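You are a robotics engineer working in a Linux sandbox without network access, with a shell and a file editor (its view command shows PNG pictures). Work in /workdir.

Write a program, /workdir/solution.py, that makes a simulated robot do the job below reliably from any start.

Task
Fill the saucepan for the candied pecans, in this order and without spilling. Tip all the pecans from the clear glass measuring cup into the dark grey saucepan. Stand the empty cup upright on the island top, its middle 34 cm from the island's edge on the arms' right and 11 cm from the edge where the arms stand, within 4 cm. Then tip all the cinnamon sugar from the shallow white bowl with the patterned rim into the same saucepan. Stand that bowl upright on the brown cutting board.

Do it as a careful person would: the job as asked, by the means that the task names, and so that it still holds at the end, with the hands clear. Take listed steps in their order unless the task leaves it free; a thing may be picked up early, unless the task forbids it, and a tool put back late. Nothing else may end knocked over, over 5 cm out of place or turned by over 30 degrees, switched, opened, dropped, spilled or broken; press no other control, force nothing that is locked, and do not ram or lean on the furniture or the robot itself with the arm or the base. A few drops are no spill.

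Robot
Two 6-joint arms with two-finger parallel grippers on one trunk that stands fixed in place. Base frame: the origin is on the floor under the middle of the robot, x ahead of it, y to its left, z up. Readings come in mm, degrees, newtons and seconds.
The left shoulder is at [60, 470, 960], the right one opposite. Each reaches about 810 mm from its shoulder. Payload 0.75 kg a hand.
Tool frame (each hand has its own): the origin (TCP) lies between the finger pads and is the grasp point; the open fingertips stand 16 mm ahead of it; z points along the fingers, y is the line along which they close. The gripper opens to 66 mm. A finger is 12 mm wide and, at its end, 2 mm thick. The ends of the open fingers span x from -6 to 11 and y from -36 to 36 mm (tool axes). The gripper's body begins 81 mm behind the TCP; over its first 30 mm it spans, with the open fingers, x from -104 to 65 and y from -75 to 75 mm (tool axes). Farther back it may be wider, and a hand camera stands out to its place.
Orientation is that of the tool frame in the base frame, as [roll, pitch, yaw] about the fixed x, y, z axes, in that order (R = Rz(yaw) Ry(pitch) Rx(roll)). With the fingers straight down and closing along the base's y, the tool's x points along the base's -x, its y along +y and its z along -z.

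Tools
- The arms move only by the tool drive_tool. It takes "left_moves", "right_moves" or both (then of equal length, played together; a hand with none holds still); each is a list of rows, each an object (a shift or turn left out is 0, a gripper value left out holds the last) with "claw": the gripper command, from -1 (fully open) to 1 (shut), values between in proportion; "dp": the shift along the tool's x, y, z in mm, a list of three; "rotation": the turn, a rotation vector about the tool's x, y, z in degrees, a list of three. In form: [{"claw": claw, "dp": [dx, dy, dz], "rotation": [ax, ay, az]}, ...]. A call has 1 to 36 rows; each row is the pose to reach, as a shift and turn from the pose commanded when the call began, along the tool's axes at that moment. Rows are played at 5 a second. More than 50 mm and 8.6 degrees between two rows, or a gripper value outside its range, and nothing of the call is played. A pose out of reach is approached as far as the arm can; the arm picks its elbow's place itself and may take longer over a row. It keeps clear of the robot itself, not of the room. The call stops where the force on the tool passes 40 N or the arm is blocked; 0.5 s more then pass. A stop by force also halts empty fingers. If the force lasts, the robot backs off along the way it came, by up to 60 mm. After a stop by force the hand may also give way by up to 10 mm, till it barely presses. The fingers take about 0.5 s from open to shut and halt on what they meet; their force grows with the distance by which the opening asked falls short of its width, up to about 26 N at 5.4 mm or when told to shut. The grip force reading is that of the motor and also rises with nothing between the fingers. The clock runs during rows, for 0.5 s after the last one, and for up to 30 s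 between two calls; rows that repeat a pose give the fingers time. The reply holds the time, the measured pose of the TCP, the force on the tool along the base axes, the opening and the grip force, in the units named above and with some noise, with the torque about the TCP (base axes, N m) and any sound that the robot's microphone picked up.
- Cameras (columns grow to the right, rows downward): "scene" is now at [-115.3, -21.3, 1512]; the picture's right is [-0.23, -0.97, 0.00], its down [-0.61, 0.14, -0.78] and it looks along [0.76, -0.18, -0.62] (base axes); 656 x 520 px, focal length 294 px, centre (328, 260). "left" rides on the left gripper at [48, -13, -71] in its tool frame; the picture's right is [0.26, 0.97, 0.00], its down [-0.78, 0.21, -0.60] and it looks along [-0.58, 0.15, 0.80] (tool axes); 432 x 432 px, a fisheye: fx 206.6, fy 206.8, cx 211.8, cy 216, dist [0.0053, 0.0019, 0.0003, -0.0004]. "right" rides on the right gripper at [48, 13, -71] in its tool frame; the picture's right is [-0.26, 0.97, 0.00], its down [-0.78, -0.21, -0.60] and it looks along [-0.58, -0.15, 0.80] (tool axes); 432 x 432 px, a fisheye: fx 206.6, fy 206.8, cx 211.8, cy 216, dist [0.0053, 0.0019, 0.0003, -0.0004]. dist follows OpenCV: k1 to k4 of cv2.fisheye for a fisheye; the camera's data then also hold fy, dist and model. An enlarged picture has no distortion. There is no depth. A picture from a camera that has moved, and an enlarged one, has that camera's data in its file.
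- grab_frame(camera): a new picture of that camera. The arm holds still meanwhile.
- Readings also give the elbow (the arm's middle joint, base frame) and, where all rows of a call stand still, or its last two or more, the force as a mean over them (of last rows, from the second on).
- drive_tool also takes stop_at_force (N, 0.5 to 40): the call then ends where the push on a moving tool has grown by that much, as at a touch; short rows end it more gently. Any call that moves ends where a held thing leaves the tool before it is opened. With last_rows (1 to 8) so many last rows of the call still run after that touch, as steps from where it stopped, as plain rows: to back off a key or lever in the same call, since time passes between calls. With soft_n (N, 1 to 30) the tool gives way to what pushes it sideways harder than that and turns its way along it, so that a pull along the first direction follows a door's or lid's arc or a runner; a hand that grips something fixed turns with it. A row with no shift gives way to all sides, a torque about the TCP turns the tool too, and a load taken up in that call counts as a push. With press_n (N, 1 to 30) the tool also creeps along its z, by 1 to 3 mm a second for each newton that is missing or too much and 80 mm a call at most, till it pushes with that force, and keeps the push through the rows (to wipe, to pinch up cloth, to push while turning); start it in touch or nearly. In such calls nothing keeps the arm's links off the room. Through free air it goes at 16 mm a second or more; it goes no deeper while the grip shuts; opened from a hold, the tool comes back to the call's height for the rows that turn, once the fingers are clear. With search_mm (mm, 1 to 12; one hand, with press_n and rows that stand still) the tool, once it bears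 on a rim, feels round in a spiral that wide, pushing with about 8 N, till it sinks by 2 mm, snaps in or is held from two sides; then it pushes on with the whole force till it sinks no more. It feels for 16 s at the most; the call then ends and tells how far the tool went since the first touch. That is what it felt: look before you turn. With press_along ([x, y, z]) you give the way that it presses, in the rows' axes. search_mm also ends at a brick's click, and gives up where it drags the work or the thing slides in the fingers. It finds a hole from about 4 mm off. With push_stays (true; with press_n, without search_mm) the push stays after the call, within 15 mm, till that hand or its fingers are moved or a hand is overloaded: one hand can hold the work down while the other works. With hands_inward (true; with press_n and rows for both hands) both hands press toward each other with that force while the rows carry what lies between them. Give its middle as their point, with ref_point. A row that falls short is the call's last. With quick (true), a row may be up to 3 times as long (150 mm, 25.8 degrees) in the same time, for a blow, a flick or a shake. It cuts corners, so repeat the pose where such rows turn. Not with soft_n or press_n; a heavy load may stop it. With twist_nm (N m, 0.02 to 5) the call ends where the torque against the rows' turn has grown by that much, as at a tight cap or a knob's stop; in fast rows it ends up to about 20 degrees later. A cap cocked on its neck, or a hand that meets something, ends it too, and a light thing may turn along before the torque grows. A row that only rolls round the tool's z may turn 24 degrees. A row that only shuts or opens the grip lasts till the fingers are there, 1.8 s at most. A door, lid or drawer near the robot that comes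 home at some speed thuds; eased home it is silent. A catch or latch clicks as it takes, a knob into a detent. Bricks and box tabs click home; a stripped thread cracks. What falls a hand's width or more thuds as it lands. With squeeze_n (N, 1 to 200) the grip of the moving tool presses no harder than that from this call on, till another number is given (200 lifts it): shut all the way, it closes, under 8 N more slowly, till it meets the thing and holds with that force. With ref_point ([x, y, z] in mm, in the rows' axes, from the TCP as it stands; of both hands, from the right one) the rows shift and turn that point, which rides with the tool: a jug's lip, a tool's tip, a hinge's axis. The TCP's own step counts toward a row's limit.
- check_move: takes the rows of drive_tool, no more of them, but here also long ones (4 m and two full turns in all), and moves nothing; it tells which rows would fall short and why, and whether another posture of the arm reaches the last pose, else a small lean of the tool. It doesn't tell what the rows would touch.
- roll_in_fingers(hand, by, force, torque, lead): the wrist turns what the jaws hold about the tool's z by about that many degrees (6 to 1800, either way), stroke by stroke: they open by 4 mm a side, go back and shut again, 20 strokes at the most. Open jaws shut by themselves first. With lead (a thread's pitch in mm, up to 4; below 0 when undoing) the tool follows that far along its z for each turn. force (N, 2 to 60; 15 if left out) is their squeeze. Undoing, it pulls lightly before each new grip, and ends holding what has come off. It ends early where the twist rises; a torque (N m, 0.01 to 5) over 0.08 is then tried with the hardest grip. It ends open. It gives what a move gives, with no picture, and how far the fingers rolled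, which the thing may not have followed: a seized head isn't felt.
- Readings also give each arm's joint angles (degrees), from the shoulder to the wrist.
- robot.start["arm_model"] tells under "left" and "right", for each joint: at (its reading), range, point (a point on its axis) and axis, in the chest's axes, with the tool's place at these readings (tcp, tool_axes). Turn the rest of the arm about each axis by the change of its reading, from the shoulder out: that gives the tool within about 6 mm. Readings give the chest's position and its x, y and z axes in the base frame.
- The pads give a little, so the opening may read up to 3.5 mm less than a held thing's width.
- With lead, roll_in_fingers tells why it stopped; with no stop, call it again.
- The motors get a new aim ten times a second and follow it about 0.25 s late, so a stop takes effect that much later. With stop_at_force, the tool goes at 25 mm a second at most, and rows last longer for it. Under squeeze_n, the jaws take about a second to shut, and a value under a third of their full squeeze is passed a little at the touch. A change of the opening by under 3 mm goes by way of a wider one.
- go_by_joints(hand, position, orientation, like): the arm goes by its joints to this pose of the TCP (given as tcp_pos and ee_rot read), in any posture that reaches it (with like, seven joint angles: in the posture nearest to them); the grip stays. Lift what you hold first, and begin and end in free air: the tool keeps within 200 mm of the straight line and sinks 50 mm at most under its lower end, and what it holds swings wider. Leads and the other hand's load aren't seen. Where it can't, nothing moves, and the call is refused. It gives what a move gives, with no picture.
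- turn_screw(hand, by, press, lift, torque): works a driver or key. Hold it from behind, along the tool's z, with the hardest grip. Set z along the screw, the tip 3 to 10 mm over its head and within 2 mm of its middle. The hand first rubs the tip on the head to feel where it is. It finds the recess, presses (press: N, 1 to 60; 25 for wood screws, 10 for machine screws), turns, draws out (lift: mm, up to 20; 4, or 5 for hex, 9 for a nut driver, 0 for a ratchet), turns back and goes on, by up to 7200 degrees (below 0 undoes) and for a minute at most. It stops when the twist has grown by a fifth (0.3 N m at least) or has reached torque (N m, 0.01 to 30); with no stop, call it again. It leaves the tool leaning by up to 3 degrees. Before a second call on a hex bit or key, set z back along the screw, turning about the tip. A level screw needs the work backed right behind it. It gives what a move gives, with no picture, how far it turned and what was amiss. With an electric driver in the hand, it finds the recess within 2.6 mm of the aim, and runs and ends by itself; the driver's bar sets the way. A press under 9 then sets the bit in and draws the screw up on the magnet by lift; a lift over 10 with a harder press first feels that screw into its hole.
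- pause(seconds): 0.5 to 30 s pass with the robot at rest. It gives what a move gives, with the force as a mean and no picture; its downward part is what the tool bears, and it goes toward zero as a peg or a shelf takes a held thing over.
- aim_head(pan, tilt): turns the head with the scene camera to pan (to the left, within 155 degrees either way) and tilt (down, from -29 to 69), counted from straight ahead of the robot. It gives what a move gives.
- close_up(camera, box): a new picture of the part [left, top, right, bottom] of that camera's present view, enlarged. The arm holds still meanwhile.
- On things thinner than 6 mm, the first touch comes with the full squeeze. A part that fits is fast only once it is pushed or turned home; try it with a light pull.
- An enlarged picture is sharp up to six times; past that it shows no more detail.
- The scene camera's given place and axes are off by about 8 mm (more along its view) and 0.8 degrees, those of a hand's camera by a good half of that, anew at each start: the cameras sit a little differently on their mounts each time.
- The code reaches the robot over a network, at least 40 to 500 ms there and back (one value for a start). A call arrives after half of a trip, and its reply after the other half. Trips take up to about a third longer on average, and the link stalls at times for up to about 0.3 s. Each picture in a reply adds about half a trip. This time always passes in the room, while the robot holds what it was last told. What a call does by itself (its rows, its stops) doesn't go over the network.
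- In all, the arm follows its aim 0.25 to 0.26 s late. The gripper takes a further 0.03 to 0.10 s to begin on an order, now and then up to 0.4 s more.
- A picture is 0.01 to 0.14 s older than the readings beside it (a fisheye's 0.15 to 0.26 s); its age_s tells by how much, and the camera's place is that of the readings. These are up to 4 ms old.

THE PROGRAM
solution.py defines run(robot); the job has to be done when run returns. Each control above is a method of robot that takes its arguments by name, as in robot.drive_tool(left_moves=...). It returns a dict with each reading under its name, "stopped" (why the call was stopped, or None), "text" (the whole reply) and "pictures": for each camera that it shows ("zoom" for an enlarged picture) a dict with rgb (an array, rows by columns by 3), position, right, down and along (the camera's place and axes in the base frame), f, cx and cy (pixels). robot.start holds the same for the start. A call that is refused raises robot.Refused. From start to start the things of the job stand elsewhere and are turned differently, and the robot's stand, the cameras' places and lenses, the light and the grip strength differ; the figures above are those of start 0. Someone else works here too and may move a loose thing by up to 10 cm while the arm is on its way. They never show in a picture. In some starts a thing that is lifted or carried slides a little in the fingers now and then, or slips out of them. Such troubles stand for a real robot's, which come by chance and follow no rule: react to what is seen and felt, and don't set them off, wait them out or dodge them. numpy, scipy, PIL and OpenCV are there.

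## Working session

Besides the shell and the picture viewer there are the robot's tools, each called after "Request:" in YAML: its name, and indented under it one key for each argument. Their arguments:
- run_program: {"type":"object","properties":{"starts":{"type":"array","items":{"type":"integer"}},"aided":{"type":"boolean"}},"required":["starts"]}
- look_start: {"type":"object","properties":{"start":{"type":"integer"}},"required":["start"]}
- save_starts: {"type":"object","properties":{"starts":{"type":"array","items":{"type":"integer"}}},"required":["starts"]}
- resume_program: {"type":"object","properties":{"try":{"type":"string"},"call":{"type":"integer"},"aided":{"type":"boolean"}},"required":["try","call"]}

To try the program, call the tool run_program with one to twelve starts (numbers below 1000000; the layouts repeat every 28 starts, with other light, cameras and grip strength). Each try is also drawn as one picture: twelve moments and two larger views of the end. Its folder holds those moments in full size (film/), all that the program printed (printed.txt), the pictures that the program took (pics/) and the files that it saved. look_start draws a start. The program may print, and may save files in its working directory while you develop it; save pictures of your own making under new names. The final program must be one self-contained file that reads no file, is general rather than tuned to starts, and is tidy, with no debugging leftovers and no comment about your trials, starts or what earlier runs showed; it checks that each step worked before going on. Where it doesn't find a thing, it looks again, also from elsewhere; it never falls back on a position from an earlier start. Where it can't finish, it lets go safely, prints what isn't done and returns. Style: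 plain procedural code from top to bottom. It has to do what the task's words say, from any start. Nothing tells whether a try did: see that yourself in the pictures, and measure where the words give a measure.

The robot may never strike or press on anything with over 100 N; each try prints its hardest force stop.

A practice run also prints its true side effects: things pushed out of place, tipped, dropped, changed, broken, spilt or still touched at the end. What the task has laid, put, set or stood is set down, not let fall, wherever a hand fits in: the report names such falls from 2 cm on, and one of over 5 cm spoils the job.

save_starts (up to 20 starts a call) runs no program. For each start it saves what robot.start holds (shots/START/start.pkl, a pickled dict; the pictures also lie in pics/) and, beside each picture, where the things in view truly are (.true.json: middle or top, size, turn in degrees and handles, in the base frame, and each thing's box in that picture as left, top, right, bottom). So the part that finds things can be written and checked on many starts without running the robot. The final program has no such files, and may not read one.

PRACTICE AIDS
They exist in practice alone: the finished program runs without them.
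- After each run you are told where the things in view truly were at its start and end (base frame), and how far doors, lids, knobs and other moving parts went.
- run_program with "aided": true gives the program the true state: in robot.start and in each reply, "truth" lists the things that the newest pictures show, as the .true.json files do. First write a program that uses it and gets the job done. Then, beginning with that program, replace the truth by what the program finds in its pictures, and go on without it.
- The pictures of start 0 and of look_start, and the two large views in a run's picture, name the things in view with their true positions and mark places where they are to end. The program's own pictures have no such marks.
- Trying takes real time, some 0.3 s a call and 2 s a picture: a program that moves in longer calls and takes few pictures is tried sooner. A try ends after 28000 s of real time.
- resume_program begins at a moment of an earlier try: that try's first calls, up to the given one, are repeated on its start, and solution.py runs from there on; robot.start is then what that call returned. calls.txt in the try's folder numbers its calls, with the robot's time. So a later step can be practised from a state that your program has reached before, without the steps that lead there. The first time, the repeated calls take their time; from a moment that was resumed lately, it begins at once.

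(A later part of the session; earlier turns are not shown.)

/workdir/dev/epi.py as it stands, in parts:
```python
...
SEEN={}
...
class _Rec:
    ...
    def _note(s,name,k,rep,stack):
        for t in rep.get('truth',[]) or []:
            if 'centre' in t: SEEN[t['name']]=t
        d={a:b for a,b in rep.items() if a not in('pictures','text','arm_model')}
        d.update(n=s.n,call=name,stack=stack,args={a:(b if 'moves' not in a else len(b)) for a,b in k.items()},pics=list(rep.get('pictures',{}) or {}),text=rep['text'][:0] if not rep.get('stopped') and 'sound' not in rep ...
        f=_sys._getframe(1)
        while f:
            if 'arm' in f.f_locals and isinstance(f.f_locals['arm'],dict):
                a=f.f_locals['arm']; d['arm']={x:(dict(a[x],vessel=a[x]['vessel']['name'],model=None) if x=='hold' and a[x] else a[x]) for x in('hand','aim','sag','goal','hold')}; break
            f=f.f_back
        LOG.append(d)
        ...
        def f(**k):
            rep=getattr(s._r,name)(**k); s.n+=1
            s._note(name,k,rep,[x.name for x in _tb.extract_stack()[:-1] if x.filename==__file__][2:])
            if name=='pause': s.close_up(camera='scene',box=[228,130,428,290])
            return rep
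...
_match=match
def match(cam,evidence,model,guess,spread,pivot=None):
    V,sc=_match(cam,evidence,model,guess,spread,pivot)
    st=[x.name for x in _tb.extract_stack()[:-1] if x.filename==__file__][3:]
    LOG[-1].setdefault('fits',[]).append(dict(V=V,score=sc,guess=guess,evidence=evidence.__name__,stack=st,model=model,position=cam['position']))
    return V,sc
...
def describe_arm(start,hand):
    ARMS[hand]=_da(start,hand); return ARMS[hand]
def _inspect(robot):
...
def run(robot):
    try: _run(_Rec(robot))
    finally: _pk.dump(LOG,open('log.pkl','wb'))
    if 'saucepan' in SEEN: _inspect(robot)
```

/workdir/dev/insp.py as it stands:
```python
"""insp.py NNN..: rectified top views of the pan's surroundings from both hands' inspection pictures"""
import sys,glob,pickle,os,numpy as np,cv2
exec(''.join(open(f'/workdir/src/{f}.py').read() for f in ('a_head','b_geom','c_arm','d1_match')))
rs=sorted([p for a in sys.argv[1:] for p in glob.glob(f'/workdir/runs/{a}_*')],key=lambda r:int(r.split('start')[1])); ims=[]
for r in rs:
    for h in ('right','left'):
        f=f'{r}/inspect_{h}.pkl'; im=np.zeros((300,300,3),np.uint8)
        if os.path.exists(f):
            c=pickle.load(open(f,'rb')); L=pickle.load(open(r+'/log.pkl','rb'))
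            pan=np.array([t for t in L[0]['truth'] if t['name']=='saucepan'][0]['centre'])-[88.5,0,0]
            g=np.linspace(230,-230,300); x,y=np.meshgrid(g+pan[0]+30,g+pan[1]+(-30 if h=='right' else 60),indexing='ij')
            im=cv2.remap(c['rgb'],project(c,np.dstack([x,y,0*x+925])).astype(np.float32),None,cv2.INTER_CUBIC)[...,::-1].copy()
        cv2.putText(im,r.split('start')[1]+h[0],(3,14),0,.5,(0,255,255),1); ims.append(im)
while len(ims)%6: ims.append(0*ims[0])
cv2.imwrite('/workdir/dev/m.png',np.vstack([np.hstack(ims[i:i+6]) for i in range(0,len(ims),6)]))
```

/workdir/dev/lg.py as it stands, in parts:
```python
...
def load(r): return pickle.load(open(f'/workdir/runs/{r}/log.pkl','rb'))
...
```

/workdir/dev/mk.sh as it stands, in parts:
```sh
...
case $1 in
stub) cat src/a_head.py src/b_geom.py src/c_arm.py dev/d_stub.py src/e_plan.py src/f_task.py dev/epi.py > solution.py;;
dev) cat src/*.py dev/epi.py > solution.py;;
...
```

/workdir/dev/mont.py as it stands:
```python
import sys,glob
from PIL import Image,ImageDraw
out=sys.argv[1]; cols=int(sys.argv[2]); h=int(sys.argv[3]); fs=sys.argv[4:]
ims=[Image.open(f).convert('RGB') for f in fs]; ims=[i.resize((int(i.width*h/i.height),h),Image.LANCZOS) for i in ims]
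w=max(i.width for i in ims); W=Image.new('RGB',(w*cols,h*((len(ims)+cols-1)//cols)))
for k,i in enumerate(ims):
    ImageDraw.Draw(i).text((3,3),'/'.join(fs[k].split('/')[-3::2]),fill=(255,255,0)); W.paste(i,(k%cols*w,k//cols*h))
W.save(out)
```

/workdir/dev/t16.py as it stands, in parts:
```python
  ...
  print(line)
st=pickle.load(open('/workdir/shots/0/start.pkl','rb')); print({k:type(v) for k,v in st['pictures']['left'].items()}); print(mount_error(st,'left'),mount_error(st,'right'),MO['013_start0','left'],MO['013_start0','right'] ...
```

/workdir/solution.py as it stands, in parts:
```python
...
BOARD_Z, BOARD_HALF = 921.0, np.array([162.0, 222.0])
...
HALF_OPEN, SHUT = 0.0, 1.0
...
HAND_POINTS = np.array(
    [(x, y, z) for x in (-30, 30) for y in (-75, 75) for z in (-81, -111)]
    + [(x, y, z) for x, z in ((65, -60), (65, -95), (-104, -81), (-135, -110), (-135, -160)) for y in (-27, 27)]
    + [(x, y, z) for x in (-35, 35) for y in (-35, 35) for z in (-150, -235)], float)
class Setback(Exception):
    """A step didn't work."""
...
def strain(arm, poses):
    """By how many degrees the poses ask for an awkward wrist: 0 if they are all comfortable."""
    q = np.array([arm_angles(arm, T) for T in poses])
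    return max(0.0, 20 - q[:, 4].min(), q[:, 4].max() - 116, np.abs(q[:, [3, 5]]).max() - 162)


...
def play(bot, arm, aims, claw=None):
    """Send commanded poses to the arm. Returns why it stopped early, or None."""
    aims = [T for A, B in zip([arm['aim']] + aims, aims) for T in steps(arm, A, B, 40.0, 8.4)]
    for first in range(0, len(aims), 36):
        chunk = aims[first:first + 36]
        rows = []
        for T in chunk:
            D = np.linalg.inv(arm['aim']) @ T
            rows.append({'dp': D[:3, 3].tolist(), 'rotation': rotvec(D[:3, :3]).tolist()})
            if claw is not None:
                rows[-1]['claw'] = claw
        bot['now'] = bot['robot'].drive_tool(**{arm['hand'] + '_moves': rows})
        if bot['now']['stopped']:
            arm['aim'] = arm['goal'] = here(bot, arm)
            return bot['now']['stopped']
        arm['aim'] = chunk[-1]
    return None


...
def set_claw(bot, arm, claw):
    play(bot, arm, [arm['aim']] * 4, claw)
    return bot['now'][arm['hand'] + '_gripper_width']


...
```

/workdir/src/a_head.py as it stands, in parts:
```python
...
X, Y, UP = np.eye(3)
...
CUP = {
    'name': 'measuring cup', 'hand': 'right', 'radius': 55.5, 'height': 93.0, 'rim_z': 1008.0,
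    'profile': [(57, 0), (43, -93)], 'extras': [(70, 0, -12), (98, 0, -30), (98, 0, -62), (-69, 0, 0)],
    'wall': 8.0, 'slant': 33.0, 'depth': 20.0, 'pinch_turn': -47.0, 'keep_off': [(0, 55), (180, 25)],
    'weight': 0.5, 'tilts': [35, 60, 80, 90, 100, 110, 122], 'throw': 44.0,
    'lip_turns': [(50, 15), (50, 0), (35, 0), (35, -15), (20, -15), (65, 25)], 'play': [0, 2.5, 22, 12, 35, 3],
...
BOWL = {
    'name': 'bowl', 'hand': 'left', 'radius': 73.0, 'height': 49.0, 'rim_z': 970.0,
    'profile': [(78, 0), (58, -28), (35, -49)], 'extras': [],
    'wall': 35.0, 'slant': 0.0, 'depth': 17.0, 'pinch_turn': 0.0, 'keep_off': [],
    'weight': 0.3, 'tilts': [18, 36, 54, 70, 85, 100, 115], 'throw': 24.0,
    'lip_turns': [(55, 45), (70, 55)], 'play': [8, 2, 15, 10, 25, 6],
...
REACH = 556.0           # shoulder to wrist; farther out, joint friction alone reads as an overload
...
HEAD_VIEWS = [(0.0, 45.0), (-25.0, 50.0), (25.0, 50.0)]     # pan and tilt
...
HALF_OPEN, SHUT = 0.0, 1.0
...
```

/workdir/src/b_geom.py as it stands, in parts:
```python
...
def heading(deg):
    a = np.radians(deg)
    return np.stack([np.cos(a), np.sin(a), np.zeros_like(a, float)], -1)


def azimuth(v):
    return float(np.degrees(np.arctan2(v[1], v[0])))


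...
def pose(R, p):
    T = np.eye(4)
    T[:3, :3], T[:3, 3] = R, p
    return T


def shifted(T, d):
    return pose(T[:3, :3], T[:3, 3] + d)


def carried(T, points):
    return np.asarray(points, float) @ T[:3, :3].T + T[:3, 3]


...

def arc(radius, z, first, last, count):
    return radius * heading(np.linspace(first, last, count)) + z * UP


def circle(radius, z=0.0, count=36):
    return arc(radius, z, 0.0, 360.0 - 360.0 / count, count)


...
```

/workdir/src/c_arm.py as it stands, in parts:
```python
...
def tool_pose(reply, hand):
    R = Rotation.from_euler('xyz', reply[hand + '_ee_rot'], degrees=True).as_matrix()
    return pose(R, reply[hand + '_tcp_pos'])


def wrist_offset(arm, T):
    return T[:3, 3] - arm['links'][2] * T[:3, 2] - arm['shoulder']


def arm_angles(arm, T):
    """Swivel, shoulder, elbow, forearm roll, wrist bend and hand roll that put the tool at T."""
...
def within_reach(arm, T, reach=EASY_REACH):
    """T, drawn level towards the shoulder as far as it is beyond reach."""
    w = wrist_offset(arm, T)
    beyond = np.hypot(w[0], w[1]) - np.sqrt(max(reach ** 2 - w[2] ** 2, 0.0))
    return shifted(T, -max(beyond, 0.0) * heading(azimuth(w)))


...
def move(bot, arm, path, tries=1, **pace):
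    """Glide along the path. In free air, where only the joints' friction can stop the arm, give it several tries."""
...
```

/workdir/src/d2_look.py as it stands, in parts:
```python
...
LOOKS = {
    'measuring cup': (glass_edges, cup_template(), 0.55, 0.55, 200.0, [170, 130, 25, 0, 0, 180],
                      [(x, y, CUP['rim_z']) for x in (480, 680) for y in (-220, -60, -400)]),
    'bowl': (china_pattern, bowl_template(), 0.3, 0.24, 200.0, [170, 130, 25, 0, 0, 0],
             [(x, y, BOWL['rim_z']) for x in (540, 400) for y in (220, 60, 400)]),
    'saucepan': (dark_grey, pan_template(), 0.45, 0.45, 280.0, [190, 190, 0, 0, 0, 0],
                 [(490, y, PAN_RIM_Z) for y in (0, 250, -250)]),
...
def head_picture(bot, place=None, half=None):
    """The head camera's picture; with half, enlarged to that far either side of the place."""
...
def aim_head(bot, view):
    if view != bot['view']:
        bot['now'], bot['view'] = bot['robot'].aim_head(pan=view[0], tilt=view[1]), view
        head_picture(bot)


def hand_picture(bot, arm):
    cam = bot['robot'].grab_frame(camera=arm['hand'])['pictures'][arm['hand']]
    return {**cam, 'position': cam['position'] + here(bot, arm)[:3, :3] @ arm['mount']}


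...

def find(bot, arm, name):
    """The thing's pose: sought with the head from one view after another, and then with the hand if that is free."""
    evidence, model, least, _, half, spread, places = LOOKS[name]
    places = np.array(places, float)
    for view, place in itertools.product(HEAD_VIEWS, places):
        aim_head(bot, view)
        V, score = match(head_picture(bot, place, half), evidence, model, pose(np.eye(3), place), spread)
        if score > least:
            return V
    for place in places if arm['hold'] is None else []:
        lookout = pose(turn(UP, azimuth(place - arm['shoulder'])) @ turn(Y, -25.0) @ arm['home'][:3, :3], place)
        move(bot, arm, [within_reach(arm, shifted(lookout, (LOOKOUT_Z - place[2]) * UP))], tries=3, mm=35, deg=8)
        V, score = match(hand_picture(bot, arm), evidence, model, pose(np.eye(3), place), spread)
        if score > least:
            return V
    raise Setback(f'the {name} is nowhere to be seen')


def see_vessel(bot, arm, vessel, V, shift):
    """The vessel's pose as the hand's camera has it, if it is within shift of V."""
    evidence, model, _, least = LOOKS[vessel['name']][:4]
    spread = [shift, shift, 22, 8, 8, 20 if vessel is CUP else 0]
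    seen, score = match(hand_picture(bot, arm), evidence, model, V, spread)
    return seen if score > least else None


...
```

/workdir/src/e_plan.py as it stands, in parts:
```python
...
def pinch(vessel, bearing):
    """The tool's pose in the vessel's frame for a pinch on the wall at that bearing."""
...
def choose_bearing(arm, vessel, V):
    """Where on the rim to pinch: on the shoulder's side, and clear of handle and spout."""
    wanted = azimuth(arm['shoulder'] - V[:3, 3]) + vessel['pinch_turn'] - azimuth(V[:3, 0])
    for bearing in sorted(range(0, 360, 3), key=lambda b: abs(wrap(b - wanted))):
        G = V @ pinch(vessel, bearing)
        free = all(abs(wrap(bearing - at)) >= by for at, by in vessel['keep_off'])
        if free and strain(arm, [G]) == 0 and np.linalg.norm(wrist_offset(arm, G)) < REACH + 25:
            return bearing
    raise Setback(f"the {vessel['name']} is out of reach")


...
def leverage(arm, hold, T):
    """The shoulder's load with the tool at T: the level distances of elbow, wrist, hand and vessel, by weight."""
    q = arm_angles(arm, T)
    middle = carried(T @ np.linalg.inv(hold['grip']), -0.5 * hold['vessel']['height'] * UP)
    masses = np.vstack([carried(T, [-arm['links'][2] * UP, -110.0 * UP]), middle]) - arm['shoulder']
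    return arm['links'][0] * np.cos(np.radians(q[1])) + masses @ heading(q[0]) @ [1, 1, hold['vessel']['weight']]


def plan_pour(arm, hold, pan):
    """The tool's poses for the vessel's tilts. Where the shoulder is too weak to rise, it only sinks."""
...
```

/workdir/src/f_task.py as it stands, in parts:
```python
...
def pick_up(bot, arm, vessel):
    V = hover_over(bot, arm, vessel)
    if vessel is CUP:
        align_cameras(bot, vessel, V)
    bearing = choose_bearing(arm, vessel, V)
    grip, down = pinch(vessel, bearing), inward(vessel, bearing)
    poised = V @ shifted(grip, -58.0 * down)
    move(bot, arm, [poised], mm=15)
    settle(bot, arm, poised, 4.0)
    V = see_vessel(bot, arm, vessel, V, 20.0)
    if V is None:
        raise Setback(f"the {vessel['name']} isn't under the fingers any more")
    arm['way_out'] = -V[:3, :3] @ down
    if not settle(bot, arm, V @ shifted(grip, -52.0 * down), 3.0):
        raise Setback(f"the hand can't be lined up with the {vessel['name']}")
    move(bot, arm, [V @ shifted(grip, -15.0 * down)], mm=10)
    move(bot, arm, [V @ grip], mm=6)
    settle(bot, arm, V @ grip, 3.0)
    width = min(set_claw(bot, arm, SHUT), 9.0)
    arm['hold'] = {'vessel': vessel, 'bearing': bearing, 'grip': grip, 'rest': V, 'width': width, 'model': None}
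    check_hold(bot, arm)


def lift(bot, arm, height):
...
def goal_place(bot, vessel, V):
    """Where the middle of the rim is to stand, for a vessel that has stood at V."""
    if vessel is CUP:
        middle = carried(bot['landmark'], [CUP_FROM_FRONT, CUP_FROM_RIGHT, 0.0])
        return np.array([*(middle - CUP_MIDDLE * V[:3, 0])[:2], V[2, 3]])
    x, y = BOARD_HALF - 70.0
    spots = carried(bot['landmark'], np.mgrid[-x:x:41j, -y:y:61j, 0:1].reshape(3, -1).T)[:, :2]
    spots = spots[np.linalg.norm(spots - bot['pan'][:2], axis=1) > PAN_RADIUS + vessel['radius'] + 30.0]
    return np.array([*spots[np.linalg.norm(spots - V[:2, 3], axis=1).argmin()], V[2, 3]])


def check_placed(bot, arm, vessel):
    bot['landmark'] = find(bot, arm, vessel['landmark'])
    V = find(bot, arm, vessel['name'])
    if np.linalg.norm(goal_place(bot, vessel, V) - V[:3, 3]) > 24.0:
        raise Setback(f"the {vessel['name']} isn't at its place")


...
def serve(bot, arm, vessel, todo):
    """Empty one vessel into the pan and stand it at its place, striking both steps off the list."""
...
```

View /workdir/dev/m.png

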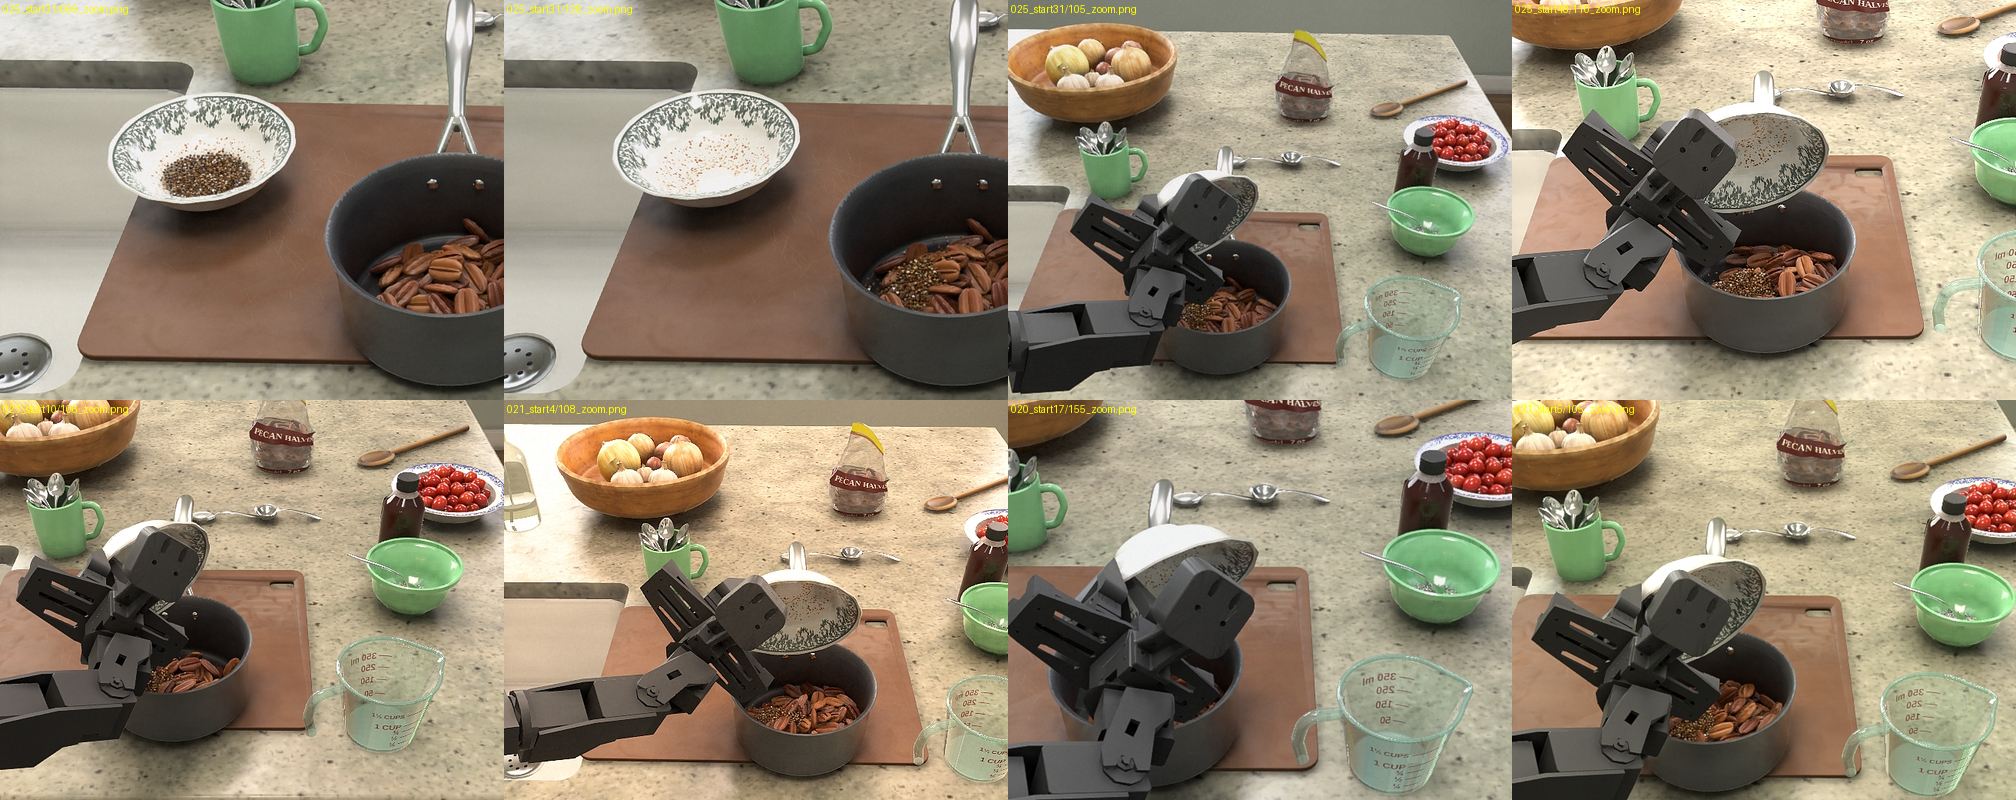

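```bash
cd /workdir; cat > dev/lip.py <<'E'
exec(''.join(open(f'/workdir/src/{f}.py').read() for f in ('a_head','b_geom','c_arm','e_plan')))
import sys
np.set_printoptions(suppress=True,linewidth=200)
for v,throws in ((BOWL,(24,8)),(CUP,(44,))):
  for sh in ((0,0),(0,-100),(50,50),(0,50),(50,-50)):
    for th in throws:
        v['throw']=th
        arm={'shoulder':np.array([60,470 if v is BOWL else -470,960.]),'links':[305.8,300,199.7]}; pan=np.array([460+sh[0],47+sh[1],1006.])
        b=-60 if v is CUP else 150
        hold={'vessel':v,'bearing':b,'grip':pinch(v,b)}
        plan=plan_pour(arm,hold,pan); s=''
        for T,t in list(zip(plan,v['tilts']))[2:]:
            V=T@np.linalg.inv(hold['grip']); rim=carried(V,circle(v['radius'],count=90)); lip=rim[rim[:,2].argmin()]
            s+=' %d:%s/%d'%(t,(lip-pan).round().astype(int),azimuth(V[:3,2]))
        print(v['name'][:4],sh,th,s,'d',max(np.linalg.norm(wrist_offset(arm,T)) for T in plan).round(),'lev',leverage(arm,hold,plan[-2]).round())
E
python3 dev/lip.py
```

```text
bowl (0, 0) 24  54:[ 8 23 28]/-108 70:[14 19 29]/-125 85:[18 16 29]/-138 100:[21 12 29]/-147 115:[22 10 28]/-151 d 532.0 lev 1191.0
bowl (0, 0) 8  54:[ 4  7 28]/-118 70:[ 6  6 29]/-135 85:[ 7  4 29]/-148 100:[ 8  2 29]/-157 115:[ 8  1 28]/-161 d 524.0 lev 1127.0
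bowl (0, -100) 24  54:[ 6 34 28]/-134 70:[15 20 29]/-151 85:[23  6 29]/-164 100:[24  2 29]/-173 115:[24  0 28]/-177 d 556.0 lev 1347.0
bowl (0, -100) 8  54:[-3 18 28]/-144 70:[ 7  3 29]/-161 85:[ 8  0 29]/-174 100:[ 8 -2 29]/176 115:[ 8 -2 28]/172 d 556.0 lev 1300.0
bowl (50, 50) 24  54:[ 5 24 28]/-101 70:[12 21 29]/-118 85:[16 18 29]/-131 100:[19 14 29]/-140 115:[20 13 28]/-144 d 534.0 lev 1199.0
bowl (50, 50) 8  54:[ 3  8 28]/-111 70:[ 5  6 29]/-128 85:[ 7  4 29]/-141 100:[ 8  3 29]/-150 115:[ 8  2 28]/-154 d 526.0 lev 1134.0
bowl (0, 50) 24  54:[ 2 24 28]/-95 70:[ 9 22 29]/-112 85:[14 19 29]/-124 100:[17 16 29]/-133 115:[19 15 28]/-138 d 521.0 lev 1150.0
bowl (0, 50) 8  54:[ 2  8 28]/-105 70:[ 4  7 29]/-122 85:[ 6  5 29]/-134 100:[ 7  4 29]/-143 115:[ 7  3 28]/-148 d 513.0 lev 1081.0
bowl (50, -50) 24  54:[ 5 30 28]/-128 70:[17 17 29]/-145 85:[23  8 29]/-158 100:[24  4 29]/-167 115:[24  2 28]/-171 d 556.0 lev 1329.0
bowl (50, -50) 8  54:[-6 21 28]/-128 70:[ 4  8 29]/-145 85:[ 8  2 29]/-158 100:[ 8  1 29]/-167 115:[ 8  0 28]/-171 d 556.0 lev 1307.0
meas (0, 0) 44  80:[-30  32  38]/-53 90:[-25  36  31]/-57 100:[-22  38  27]/-62 110:[-17  41  25]/-67 122:[-15  41  42]/-69 d 555.0 lev 1616.0
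meas (0, -100) 44  80:[-35  27  28]/-39 90:[-32  30  26]/-43 100:[-31  32  26]/-48 110:[-26  36  25]/-53 122:[-25  36  42]/-55 d 525.0 lev 1434.0
meas (50, 50) 44  80:[-41  14  28]/-64 90:[-33  22  25]/-67 100:[-28  28  25]/-70 110:[-20  35  27]/-73 122:[-17  38  64]/-74 d 556.0 lev 1788.0
meas (0, 50) 44  80:[-41  19  28]/-50 90:[-34  26  26]/-54 100:[-29  31  26]/-59 110:[-20  38  27]/-65 122:[-17  40  42]/-66 d 556.0 lev 1742.0
meas (50, -50) 44  80:[-26  35  37]/-59 90:[-21  38  30]/-63 100:[-18  40  27]/-68 110:[-12  42  25]/-74 122:[-11  43  42]/-75 d 550.0 lev 1599.0
```

```bash
cd /workdir; sed -i "s/'throw': 24.0/'throw': 10.0/" src/a_head.py; sed -i 's/x, y = BOARD_HALF - 70.0/x, y = BOARD_HALF - vessel['"'"'radius'"'"'] - 12.0/' src/f_task.py
cat > dev/body.py <<'E'
bot['view']=None
aim_head(bot,HEAD_VIEWS[0])
cam=head_picture(bot,np.array([540,220,970.]),200.)
ev,model=LOOKS['bowl'][:2]
for sp in ([170,130,25,0,0,0],[170,130,35,45,45,0]):
    V,s=match(cam,ev,model,pose(np.eye(3),[540,220,970.]),sp); print(s,V[:3,3].round(),V[:3,2].round(2))
up=pose(np.eye(3),V[:3,3])
view=shifted(up@pinch(BOWL,choose_bearing(arm,BOWL,up)),105*UP)
move(bot,arm,[within_reach(arm,view,REACH)],tries=3,mm=35,deg=8,claw=HALF_OPEN)
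cam=hand_picture(bot,arm)
for G,sp in ((up,[45,45,22,8,8,0]),(V,[45,45,22,8,8,0]),(up,[45,45,35,45,45,0])):
    W,s=match(cam,ev,model,G,sp); print(s,W[:3,3].round(),W[:3,2].round(2))
print([t for t in bot['now']['truth'] if 'bowl' in t['name']])
E
python3 dev/res.py 019_start30 83 dev/body.py
```

```text
(no output)
```

Request:
resume_program:
  try: "019_start30"
  call: 83
  aided: true

```text
start 30: the program ran to its end; ended at 104 s after 5 calls; force stops 0; side effects: none; picture: runs/026_start30/film.png
truly, at the start (base frame, mm): glass measuring cup middle [484.0, -179.0, 961.0], turned -75.0 degrees; saucepan middle [548.0, 47.0, 988.0], turned 0.0 degrees; island top middle [940.0, 427.0, 898.0], turned 90.0 degrees; patterned bowl middle [584.0, 250.0, 946.0], turned 175.0 degrees
truly, at the end (base frame, mm): glass measuring cup middle [405.0, -161.0, 961.0], turned -50.0 degrees; saucepan middle [547.0, 46.0, 988.0], turned 2.0 degrees; island top middle [940.0, 427.0, 898.0], turned 90.0 degrees; patterned bowl middle [467.0, 182.0, 958.0], turned -136.0 degrees; cutting board middle [572.0, 106.0, 918.0], turned 89.0 degrees; tasting spoon middle [807.0, 259.0, 971.0], turned 101.0 degrees; tasting spoon middle [814.0, 248.0, 972.0], turned -112.0 degrees; tasting spoon middle [810.0, 262.0, 971.0], turned 52.0 degrees; green mug middle [812.0, 240.0, 958.0], turned -84.0 degrees; tasting spoon middle [816.0, 252.0, 971.0], turned -63.0 degrees; tasting spoon middle [816.0, 260.0, 972.0], turned -6.0 degrees
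truly, parts that move: island top drawer slides from 0 (shut) to 390 (open) mm: 0 at the start, 0 to 0 on the way, 0 at the end
0.17735444579443874 [505. 174. 957.] [0. 0. 1.]
0.5439455087725957 [452. 195. 980.] [-0.14  0.56  0.82]
0.2498048644890697 [465. 184. 975.] [-0.14  0.13  0.98]
0.5400767617342763 [458. 192. 968.] [-0.15  0.58  0.8 ]
0.5391277407081922 [458. 192. 968.] [-0.16  0.58  0.8 ]
[{'name': 'patterned bowl', 'centre': [467.0, 182.0, 958.0], 'size': [156.0, 152.0, 49.0], 'yaw': -136.0, 'tilt': 36, 'foot_top_z': [876.0, 1040.0]}]
```

```bash
cd /workdir; python3 dev/mont.py dev/m.png 2 520 runs/026_start30/pics/*_zoom.png $(ls runs/026_start30/pics/*_left.png | tail -1)
```

```text
(no output)
```

View /workdir/dev/m.png

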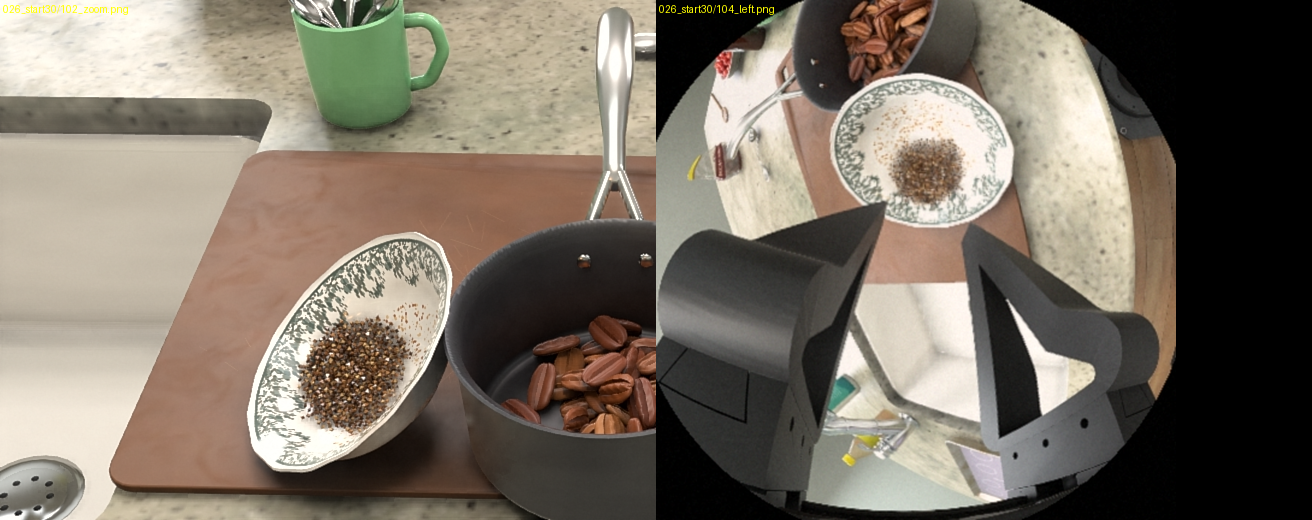

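```bash
cd /workdir; python3 - <<'E'
p='src/d2_look.py'; s=open(p).read()
s=s.replace('''def find(bot, arm, name):
    """The thing's pose: sought with the head from one view after another, and then with the hand if that is free."""
    evidence, model, least, _, half, spread, places = LOOKS[name]
''','''def match_thing(cam, name, guess, spread):
    """A named thing's pose and score. The bowl, which can lean on things, may do so if it matches much better then."""
    V, score = match(cam, *LOOKS[name][:2], guess, spread)
    if name == BOWL['name']:
        leaning, leaning_score = match(cam, *LOOKS[name][:2], guess, [*spread[:2], 35, 45, 45, 0])
        if leaning_score > score + 0.1:
            return leaning, leaning_score
    return V, score


def find(bot, arm, name):
    """The thing's pose: sought with the head from one view after another, and then with the hand if that is free."""
    least, _, half, spread, places = LOOKS[name][2:]
''')
s=s.replace("V, score = match(head_picture(bot, place, half), evidence, model, pose(np.eye(3), place), spread)","V, score = match_thing(head_picture(bot, place, half), name, pose(np.eye(3), place), spread)")
s=s.replace("V, score = match(hand_picture(bot, arm), evidence, model, pose(np.eye(3), place), spread)","V, score = match_thing(hand_picture(bot, arm), name, pose(np.eye(3), place), spread)")
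s=s.replace('''    evidence, model, _, least = LOOKS[vessel['name']][:4]
    spread = [shift, shift, 22, 8, 8, 20 if vessel is CUP else 0]
    seen, score = match(hand_picture(bot, arm), evidence, model, V, spread)
    return seen if score > least else None''','''    spread = [shift, shift, 22, 8, 8, 20 if vessel is CUP else 0]
    seen, score = match_thing(hand_picture(bot, arm), vessel['name'], V, spread)
    return seen if score > LOOKS[vessel['name']][3] else None''')
open(p,'w').write(s)
p='src/e_plan.py'; s=open(p).read()
s=s.replace('''on the shoulder's side, and clear of handle and spout."""''','''on the shoulder's side, clear of handle and spout, and not where the rim dips."""''')
s=s.replace('''        if free and strain(arm, [G]) == 0 and''','''        high = V[2, :3] @ heading(bearing) > -0.15 and carried(G, HAND_POINTS)[:, 2].min() > BOARD_Z + 15.0
        if free and high and strain(arm, [G]) == 0 and''')
open(p,'w').write(s)
p='src/b_geom.py'; s=open(p).read()
s=s.replace('''def arc(radius''','''def leans(V):
    return V[2, 2] < np.cos(np.radians(15.0))


def arc(radius''')
open(p,'w').write(s)
p='src/f_task.py'; s=open(p).read()
s=s.replace('''    width = min(set_claw(bot, arm, SHUT), 9.0)
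''','''    width = min(set_claw(bot, arm, SHUT), 9.0)
    if leans(V):
        V = pose(Rotation.align_vectors([UP], [V[:3, 2]])[0].as_matrix() @ V[:3, :3], [*V[:2, 3], vessel['rim_z']])
        V[:3, 3] = goal_place(bot, vessel, V)
''')
s=s.replace('''    if np.linalg.norm(goal_place(bot, vessel, V) - V[:3, 3]) > 24.0:
        raise Setback(f"the {vessel['name']} isn't at its place")''','''    if leans(V) or np.linalg.norm(goal_place(bot, vessel, V) - V[:3, 3]) > 24.0:
        raise Setback(f"the {vessel['name']} doesn't stand at its place")''')
open(p,'w').write(s)
E
cat > dev/res.py <<'E'
"""res.py RUN CALL body.py: solution.py that resumes after CALL with bot/arm rebuilt (logs like dev)"""
import sys,pickle,glob,base64,numpy as np
L=pickle.load(open(f'/workdir/runs/{sys.argv[1]}/log.pkl','rb')); n=int(sys.argv[2])
nxt=[d for d in L if d['n']>n and d['call']=='drive_tool'][0]; cur=[d for d in L if d['n']<=n and d['call']=='drive_tool'][-1]
st=pickle.load(open('/workdir/shots/0/start.pkl','rb'))
pan=[f['V'][:3,3] for d in L if d['n']<=n for f in d.get('fits',[]) if f['evidence']=='dark_grey' and 'find' in f['stack']]
S=dict(arm=dict(nxt['arm'],goal=cur['arm']['goal']),pan=pan[-1] if pan else None,start={k:v for k,v in L[0].items() if k not in('truth','fits')}|{'arm_model':st['arm_model']})
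src=''.join(open(f).read() for f in sorted(glob.glob('/workdir/src/*.py')))
src+=f'''
import pickle,base64
STATE=pickle.loads(base64.b64decode({base64.b64encode(pickle.dumps(S))!r}))
def mount_error(s,h): return np.zeros(3)
def run(robot):
    bot={{'robot':robot,'now':robot.start,'view':None,'offset':np.zeros(3),'pan':STATE['pan']}}
    arm=describe_arm(STATE['start'],STATE['arm']['hand']); arm.update(STATE['arm']); pan=STATE['pan']; hold=arm['hold']
    if hold: hold['vessel']=CUP if hold['vessel']==CUP['name'] else BOWL
'''+''.join('    '+l for l in open(sys.argv[3]))+open('/workdir/dev/epi.py').read().replace("if 'saucepan' in SEEN: _inspect(robot)","")
open('/workdir/solution.py','w').write(src)
E
cat > dev/body.py <<'E'
bot['pan']=np.array([460,47,1006.])
serve(bot,arm,BOWL,['a','b'])
E
python3 dev/res.py 019_start30 83 dev/body.py
```

```text
(no output)
```

Request:
resume_program:
  try: "019_start30"
  call: 83
  aided: true

```text
start 30: the program crashed; ended at 161 s after 43 calls; force stops 0; side effects: none; picture: runs/027_start30/film.png
truly, at the start (base frame, mm): glass measuring cup middle [484.0, -179.0, 961.0], turned -75.0 degrees; saucepan middle [548.0, 47.0, 988.0], turned 0.0 degrees; island top middle [940.0, 427.0, 898.0], turned 90.0 degrees; patterned bowl middle [584.0, 250.0, 946.0], turned 175.0 degrees
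truly, at the end (base frame, mm): glass measuring cup middle [405.0, -161.0, 961.0], turned -50.0 degrees; saucepan middle [547.0, 46.0, 988.0], turned 2.0 degrees; island top middle [940.0, 427.0, 898.0], turned 90.0 degrees; patterned bowl middle [467.0, 182.0, 958.0], turned -136.0 degrees; cutting board top [572.0, 106.0, 921.0], turned 90.0 degrees
truly, parts that move: island top drawer slides from 0 (shut) to 390 (open) mm: 0 at the start, 0 to 0 on the way, 0 at the end
Setback: the hand can't be lined up with the bowl.
Setback: the hand's camera doesn't find the bowl.
Traceback (most recent call last):
  File "solution.py", line 864, in serve
    pick_up(bot, arm, vessel)
    ~~~~~~~^^^^^^^^^^^^^^^^^^
  File "solution.py", line 724, in pick_up
    V = hover_over(bot, arm, vessel)
  File "solution.py", line 720, in hover_over
    raise Setback(f"the hand's camera doesn't find the {vessel['name']}")
<run_path>.Setback: the hand's camera doesn't find the bowl

During handling of the above exception, another exception occurred:

Traceback (most recent call last):
  File "solution.py", line 957, in run
    try: _run(_Rec(robot))
         ~~~~^^^^^^^^^^^^^
  File "solution.py", line 904, in run
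    serve(bot,arm,BOWL,['a','b'])
    ~~~~~^^^^^^^^^^^^^^^^^^^^^^^^
  File "solution.py", line 882, in serve
    let_go(bot, arm)
    ~~~~~~^^^^^^^^^^
  File "solution.py", line 855, in let_go
    glide(bot, arm, [arm['home']], mm=35, deg=8)
    ~~~~~^^^^^^^^^^^^^^^^^^^^^^^^^^^^^^^^^^^^^^^
  File "solution.py", line 238, in glide
    stopped = play(bot, arm, aims, claw)
  File "solution.py", line 218, in play
    bot['now'] = bot['robot'].drive_tool(**{arm['hand'] + '_moves': rows})
                 ~~~~~~~~~~~~~~~~~~~~~~~^^^^^^^^^^^^^^^^^^^^^^^^^^^^^^^^^^
  File "solution.py", line 925, in f
    rep=getattr(s._r,name)(**k); s.n+=1
Refused: row 3 steps farther than a row can; nothing moved
```

```bash
cd /workdir; python3 dev/lg.py 027_start30 | cut -c1-220
```

```text
0 t99  p[ 301 -470 1166] F[-1 -1 -1] w32.8 V[ 405 -161  961] y-50 t0 z[ 915 1008] PAN[547  46 988] y2  
1 t100 find>aim_head p[ 303  474 1154] sag[-4.   1.4 -0.6  2.3] F[12 -1  7] w33.0 V[467 182 958] y-136 t36 z[ 876 1040]  
2    pic scene find>aim_head 
3    pic scene find  [0.57 [557 108 921] yaw-1 tilt0]
4    pic zoom pick_up>hover_over>find  [0.18 [478 160 980] yaw0 tilt0] [0.55 [452 195 980] yaw3 tilt35]
5 t106 pick_up>hover_over p[ 392  177 1085] sag[-4.   1.4 -0.6  2.3] F[ 0 -2  8] w33.0 V[467 182 958] y-136 t36 z[ 876 1040]  
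6    pic left pick_up>hover_over>see_vessel  [0.39 [457 197 966] yaw3 tilt37] [0.39 [457 197 966] yaw3 tilt37]
7 t108 pick_up p[ 387  182 1057] sag[-4.  -0.1  0.8  6. ] F[ 0 -1  7] w33.0 V[467 182 958] y-136 t36 z[ 876 1040]  
8 t111 pick_up>settle p[ 384  179 1034] sag[-4.  -1.2  2.5  6. ] F[ 10 -11   3] w33.0 V[467 182 958] y-136 t36 z[ 876 1040]  
9 t113 pick_up>settle p[ 383  180 1052] sag[-4.  -0.2  2.5  6. ] F[ 11 -10   2] w33.0 V[467 182 958] y-136 t36 z[ 876 1040]  
10 t115 pick_up>settle p[ 384  180 1030] sag[-4.  -1.6  2.5  6. ] F[ 11 -10   2] w33.0 V[467 182 958] y-136 t36 z[ 876 1040]  
11    pic left pick_up>see_vessel  [0.54 [458 202 965] yaw3 tilt36] [0.54 [458 202 965] yaw3 tilt36]
12 t118 pick_up>settle p[ 390  181 1038] sag[-4.  -0.4  2.5  6. ] F[ 10 -11   3] w33.0 V[467 182 958] y-136 t36 z[ 876 1040]  
13 t120 pick_up>settle p[ 390  181 1032] sag[-4.  -0.7  2.5  6. ] F[ 10 -11   3] w33.0 V[467 182 958] y-136 t36 z[ 876 1040]  
14 t122 pick_up>settle p[ 391  182 1043] sag[-4.  -0.3  2.5  6. ] F[ 10 -10   2] w33.0 V[467 182 958] y-136 t36 z[ 876 1040]  
15 t123 let_go>withdraw p[ 415  171 1112] sag[ 0.   0.6 -0.3  0. ] F[-10   8  -6] w33.0 V[467 182 958] y-136 t36 z[ 876 1040]  
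16 t125 let_go>withdraw>set_claw p[ 415  171 1113] sag[ 0.   0.6 -0.3  0. ] F[-10   7  -7] w33.0 V[467 182 958] y-136 t36 z[ 876 1040]  
17 t127 let_go>withdraw p[ 402  178 1124] sag[ 0.   0.6 -0.3  0. ] F[ 12 -10   7] w33.0 V[467 182 958] y-136 t36 z[ 876 1040]  
18 t129 let_go>withdraw p[ 376  192 1155] sag[-4.   2.2  2.5  6. ] F[10 -9  7] w33.0 V[467 182 958] y-136 t36 z[ 876 1040]  
19 t131 let_go>withdraw p[ 375  192 1172] sag[-4.   2.2  2.5  6. ] F[10 -8  9] w33.0 V[467 182 958] y-136 t36 z[ 876 1040]  
20 t134 let_go p[ 361  472 1239] sag[-4.   2.2  2.5  6. ] F[-10   0 -13] w33.0 V[467 182 958] y-136 t36 z[ 876 1040]  
21    pic scene find  [0.53 [557 108 921] yaw-1 tilt0]
22    pic zoom pick_up>hover_over>find  [0.18 [477 160 980] yaw0 tilt0] [0.55 [451 194 981] yaw3 tilt35]
23 t136 pick_up>hover_over p[ 372  464 1255] sag[ 4.   2.2  2.5 -6. ] F[-14   2 -20] w33.0 V[467 182 958] y-136 t36 z[ 876 1040]  
24    pic left pick_up>hover_over>see_vessel  [0.20 [472 186 978] yaw4 tilt31] [0.20 [471 186 980] yaw5 tilt29]
25 t139 pick_up>hover_over p[ 361  415 1286] sag[-4.   2.2  2.5  6. ] F[-12   6 -19] w33.0 V[467 182 958] y-136 t36 z[ 876 1040]  
26    pic zoom pick_up>hover_over>find  [0.18 [478 160 980] yaw0 tilt0] [0.55 [451 194 980] yaw3 tilt35]
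27 t141 pick_up>hover_over p[ 362  406 1290] sag[ 4.   2.2  2.5 -6. ] F[-13   8 -21] w33.0 V[467 182 958] y-136 t36 z[ 876 1040]  
28    pic left pick_up>hover_over>see_vessel  [0.02 [461 190 966] yaw-2 tilt40] [0.03 [462 189 957] yaw-20 tilt76]
29 t147 pick_up>hover_over p[ 230  193 1403] sag[-4.   2.2  2.5 -6. ] F[ 1  2 -2] w33.0 V[467 182 958] y-136 t36 z[ 876 1040]  
30    pic zoom pick_up>hover_over>find  [0.18 [478 160 980] yaw0 tilt0] [0.55 [452 195 980] yaw3 tilt35]
31 t149 pick_up>hover_over p[ 235  228 1414] sag[ 4.   2.2  2.5 -6. ] F[ 4 -8  6] w33.0 V[467 182 958] y-136 t36 z[ 876 1040]  
32    pic left pick_up>hover_over>see_vessel  [0.07 [ 421  189 1005] yaw3 tilt43] [0.08 [428 187 996] yaw4 tilt44]
33 t151 pick_up>hover_over p[ 235  228 1414] sag[ 4.   2.2  2.5 -6. ] F[ 4 -7  5] w33.0 V[467 182 958] y-136 t36 z[ 876 1040]  
34    pic zoom pick_up>hover_over>find  [0.18 [479 161 979] yaw0 tilt0] [0.55 [451 195 980] yaw2 tilt35]
35 t153 pick_up>hover_over p[ 226  282 1429] sag[ 4.   2.2  2.5 -6. ] F[ 1 -3 -3] w33.0 V[467 182 958] y-136 t36 z[ 876 1040]  
36    pic left pick_up>hover_over>see_vessel  [0.06 [ 429  191 1005] yaw2 tilt40] [0.06 [ 425  193 1009] yaw3 tilt53]
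37 t154 pick_up>hover_over p[ 226  284 1430] sag[ 4.   2.2  2.5 -6. ] F[ 0 -6  3] w33.0 V[467 182 958] y-136 t36 z[ 876 1040]  
38 t155 let_go>withdraw p[ 222  296 1432] sag[ 0.   0.6 -0.3  0. ] F[ 4 -8  7] w33.0 V[467 182 958] y-136 t36 z[ 876 1040]  
39 t157 let_go>withdraw>set_claw p[ 222  296 1432] sag[ 0.   0.6 -0.3  0. ] F[ 4 -7  7] w33.0 V[467 182 958] y-136 t36 z[ 876 1040]  
40 t158 let_go>withdraw p[ 205  310 1434] sag[ 0.   0.6 -0.3  0. ] F[ 2 -8 11] w33.0 V[467 182 958] y-136 t36 z[ 876 1040]  
41 t159 let_go>withdraw p[ 183  313 1436] sag[ 4.  -2.2 -2.5 -6. ] F[  2 -10  16] w33.0 V[467 182 958] y-136 t36 z[ 876 1040]  
42 t161 let_go>withdraw p[ 275  421 1455] sag[ 4.  -2.2 -2.5 -5.1] F[ 2 -5 23] w33.0 V[467 182 958] y-136 t36 z[ 876 1040]  
```

```bash
cd /workdir; python3 - <<'E'
import sys
sys.argv=['x']
exec(open('/workdir/dev/lg.py').read().split("if __name__")[0])
L=load('027_start30'); arm={'shoulder':np.array([60,470,960.]),'links':[305.8,300,199.7]}
D=[d for d in L if d['call']=='drive_tool']
for d,n in list(zip(D,D[1:]))[:14]:
    print(d['n'],'goal',d['arm']['goal'][:3,3].round(),arm_angles(arm,d['arm']['goal']).round(),'aim',arm_angles(arm,n['arm']['aim']).round(),'here',arm_angles(arm,tool_pose(d,'left')).round(),np.round(d['left_joint angles']),d['args'])
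print(L[3].keys())
import pickle
st=pickle.load(open('shots/0/start.pkl','rb')); print(st['arm_model']['left']['range'],st['arm_model']['right']['range'])
E
cat runs/027_start30/calls.txt | head -30
```

```text
5 goal [ 392.  173. 1072.] [-49.  88. 100.  31.  35. 179.] aim [-50.  89. 101.  32.  36. 177.] here [ -48.   90.  100.   26.   35. -175.] [ 48. -11.   0. 111. -26.  35. 174.] {'left_moves': 16}
7 goal [360. 187. 996.] [-53.  88. 115.  48.  28. 151.] aim [-54.  87. 116.  51.  28. 149.] here [ -48.   89.  104.   28.   33. -176.] [ 48. -11.   0. 115. -28.  32. 176.] {'left_moves': 7}
8 goal [360. 187. 996.] [-53.  88. 115.  48.  28. 151.] aim [-54.  86. 117.  51.  26. 149.] here [ -48.   88.  105.   25.   32. -173.] [ 48.  -9.   0. 116. -25.  31. 173.] {'left_moves': 10}
9 goal [360. 187. 996.] [-53.  88. 115.  48.  28. 151.] aim [-54.  89. 117.  51.  26. 149.] here [ -48.   90.  105.   24.   31. -172.] [ 48. -11.   0. 116. -24.  31. 172.] {'left_moves': 7}
10 goal [360. 187. 996.] [-53.  88. 115.  48.  28. 151.] aim [-54.  86. 117.  51.  26. 149.] here [ -48.   87.  106.   26.   31. -174.] [ 48.  -9.   0. 117. -26.  31. 173.] {'left_moves': 9}
12 goal [365. 190. 990.] [-53.  87. 115.  51.  28. 148.] aim [-53.  87. 117.  54.  26. 146.] here [ -47.   88.  105.   27.   30. -174.] [ 47.  -9.   0. 117. -27.  30. 174.] {'left_moves': 7}
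13 goal [365. 190. 990.] [-53.  87. 115.  51.  28. 148.] aim [-53.  86. 117.  54.  26. 146.] here [ -47.   87.  106.   28.   30. -176.] [ 47.  -8.   0. 117. -28.  30. 176.] {'left_moves': 8}
14 goal [365. 190. 990.] [-53.  87. 115.  51.  28. 148.] aim [-53.  88. 117.  54.  26. 146.] here [ -47.   88.  105.   27.   30. -174.] [ 47.  -9.   0. 116. -26.  30. 174.] {'left_moves': 8}
15 goal [ 391.  182. 1043.] [ -47.   88.  105.   27.   30. -174.] aim [ -47.   89.  105.   27.   30. -174.] here [ -43.   87.   91.   11.   39. -149.] [ 43.  -8.   0. 102. -11.  39. 149.] {'left_moves': 2}
16 goal [ 391.  182. 1043.] [ -47.   88.  105.   27.   30. -174.] aim [ -47.   89.  105.   27.   30. -174.] here [ -43.   87.   90.   11.   39. -149.] [ 43.  -8.   0. 102. -10.  39. 148.] {'left_moves': 4}
17 goal [ 374.  189. 1060.] [ -48.   92.  106.   26.   33. -174.] aim [ -49.   94.  106.   26.   33. -174.] here [ -43.   89.   91.   10.   42. -148.] [ 43. -10.   0. 102. -10.  42. 148.] {'left_moves': 10}
18 goal [ 350.  199. 1083.] [ -51.   98.  106.   25.   39. -174.] aim [ -52.  100.  108.   28.   37. -176.] here [ -45.   96.   92.   11.   45. -149.] [ 45. -17.   0. 103. -11.  45. 149.] {'left_moves': 7}
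19 goal [ 350.  199. 1100.] [ -51.   98.  103.   24.   42. -172.] aim [ -52.  101.  105.   27.   40. -174.] here [ -45.   95.   88.   10.   48. -148.] [ 45. -17.   0. 100. -10.  48. 148.] {'left_moves': 4}
20 goal [ 300.  470. 1158.] [ -0.  98.  80.   0. 109.  -0.] aim [ -1. 100.  80.   3. 107.  -2.] here [ -3.  82.  46.   5. 122.   6.] [  3.  -3.   0.  57.  -5. 122.  -6.] {'left_moves': 15}
dict_keys(['stopped', 'taken', 'truth', 'n', 'call', 'stack', 'args', 'pics', 'text', 'arm', 'fits'])
[[-175.0, 175.0], [-104.0, 70.0], [0.0, 0.0], [2.0, 178.0], [-175.0, 175.0], [-105.0, 126.0], [-175.0, 175.0]] [[-175.0, 175.0], [-104.0, 70.0], [0.0, 0.0], [2.0, 178.0], [-175.0, 175.0], [-105.0, 126.0], [-175.0, 175.0]]
1 1.1 s aim_head
2 1.2 s grab_frame
3 1.3 s close_up
4 4.3 s drive_tool
5 4.4 s grab_frame
6 4.5 s close_up
7 6.0 s drive_tool
8 6.1 s grab_frame
9 6.9 s drive_tool
10 8.3 s drive_tool
11 9.6 s drive_tool
12 11.1 s drive_tool
13 11.2 s grab_frame
14 12.5 s drive_tool
15 12.6 s grab_frame
16 14.0 s drive_tool
17 14.1 s grab_frame
18 15.4 s drive_tool
19 15.4 s grab_frame
20 16.7 s drive_tool
21 16.7 s grab_frame
22 16.8 s close_up
23 20.6 s drive_tool
24 20.6 s grab_frame
25 20.7 s close_up
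26 24.1 s drive_tool
27 24.1 s grab_frame
28 24.2 s close_up
29 26.9 s drive_tool
30 34.7 s drive_tool
```

```bash
cd /workdir; cat > dev/body.py <<'E'
R=robot
def show(r): print({k:v for k,v in r.items() if k not in('pictures','truth','text') and 'right' not in k}); print(r['text'][:700]); print('----')
r=R.drive_tool(left_moves=[{'rotation':[0,0,-8.0*k]} for k in range(1,21)]); show(r)
r=R.drive_tool(left_moves=[{'rotation':[0,0,-8.0*k]} for k in range(1,7)]); show(r)
r=R.drive_tool(left_moves=[{'rotation':[0,0,8.0*k]} for k in range(1,7)]); show(r)
r=R.drive_tool(left_moves=[{'rotation':[0,0,8.0*k]} for k in range(1,16)]); show(r)
E
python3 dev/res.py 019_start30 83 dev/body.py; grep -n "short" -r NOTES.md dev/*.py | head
```

```text
dev/expp.py:19:def plan(hand,G,shape,r,lipaz,d,pan,tilts,short,clear=22):
dev/expp.py:23:        L=pan-short*heading(d); V=pose(R,L-R@lip); T=V@G
dev/scan.py:21:def plan(hand,G,shape,r,lipaz,d,pan,tilts,short,clear=22):
dev/scan.py:25:        L=pan-short*heading(d); V=pose(R,L-R@lip); T=V@G
```

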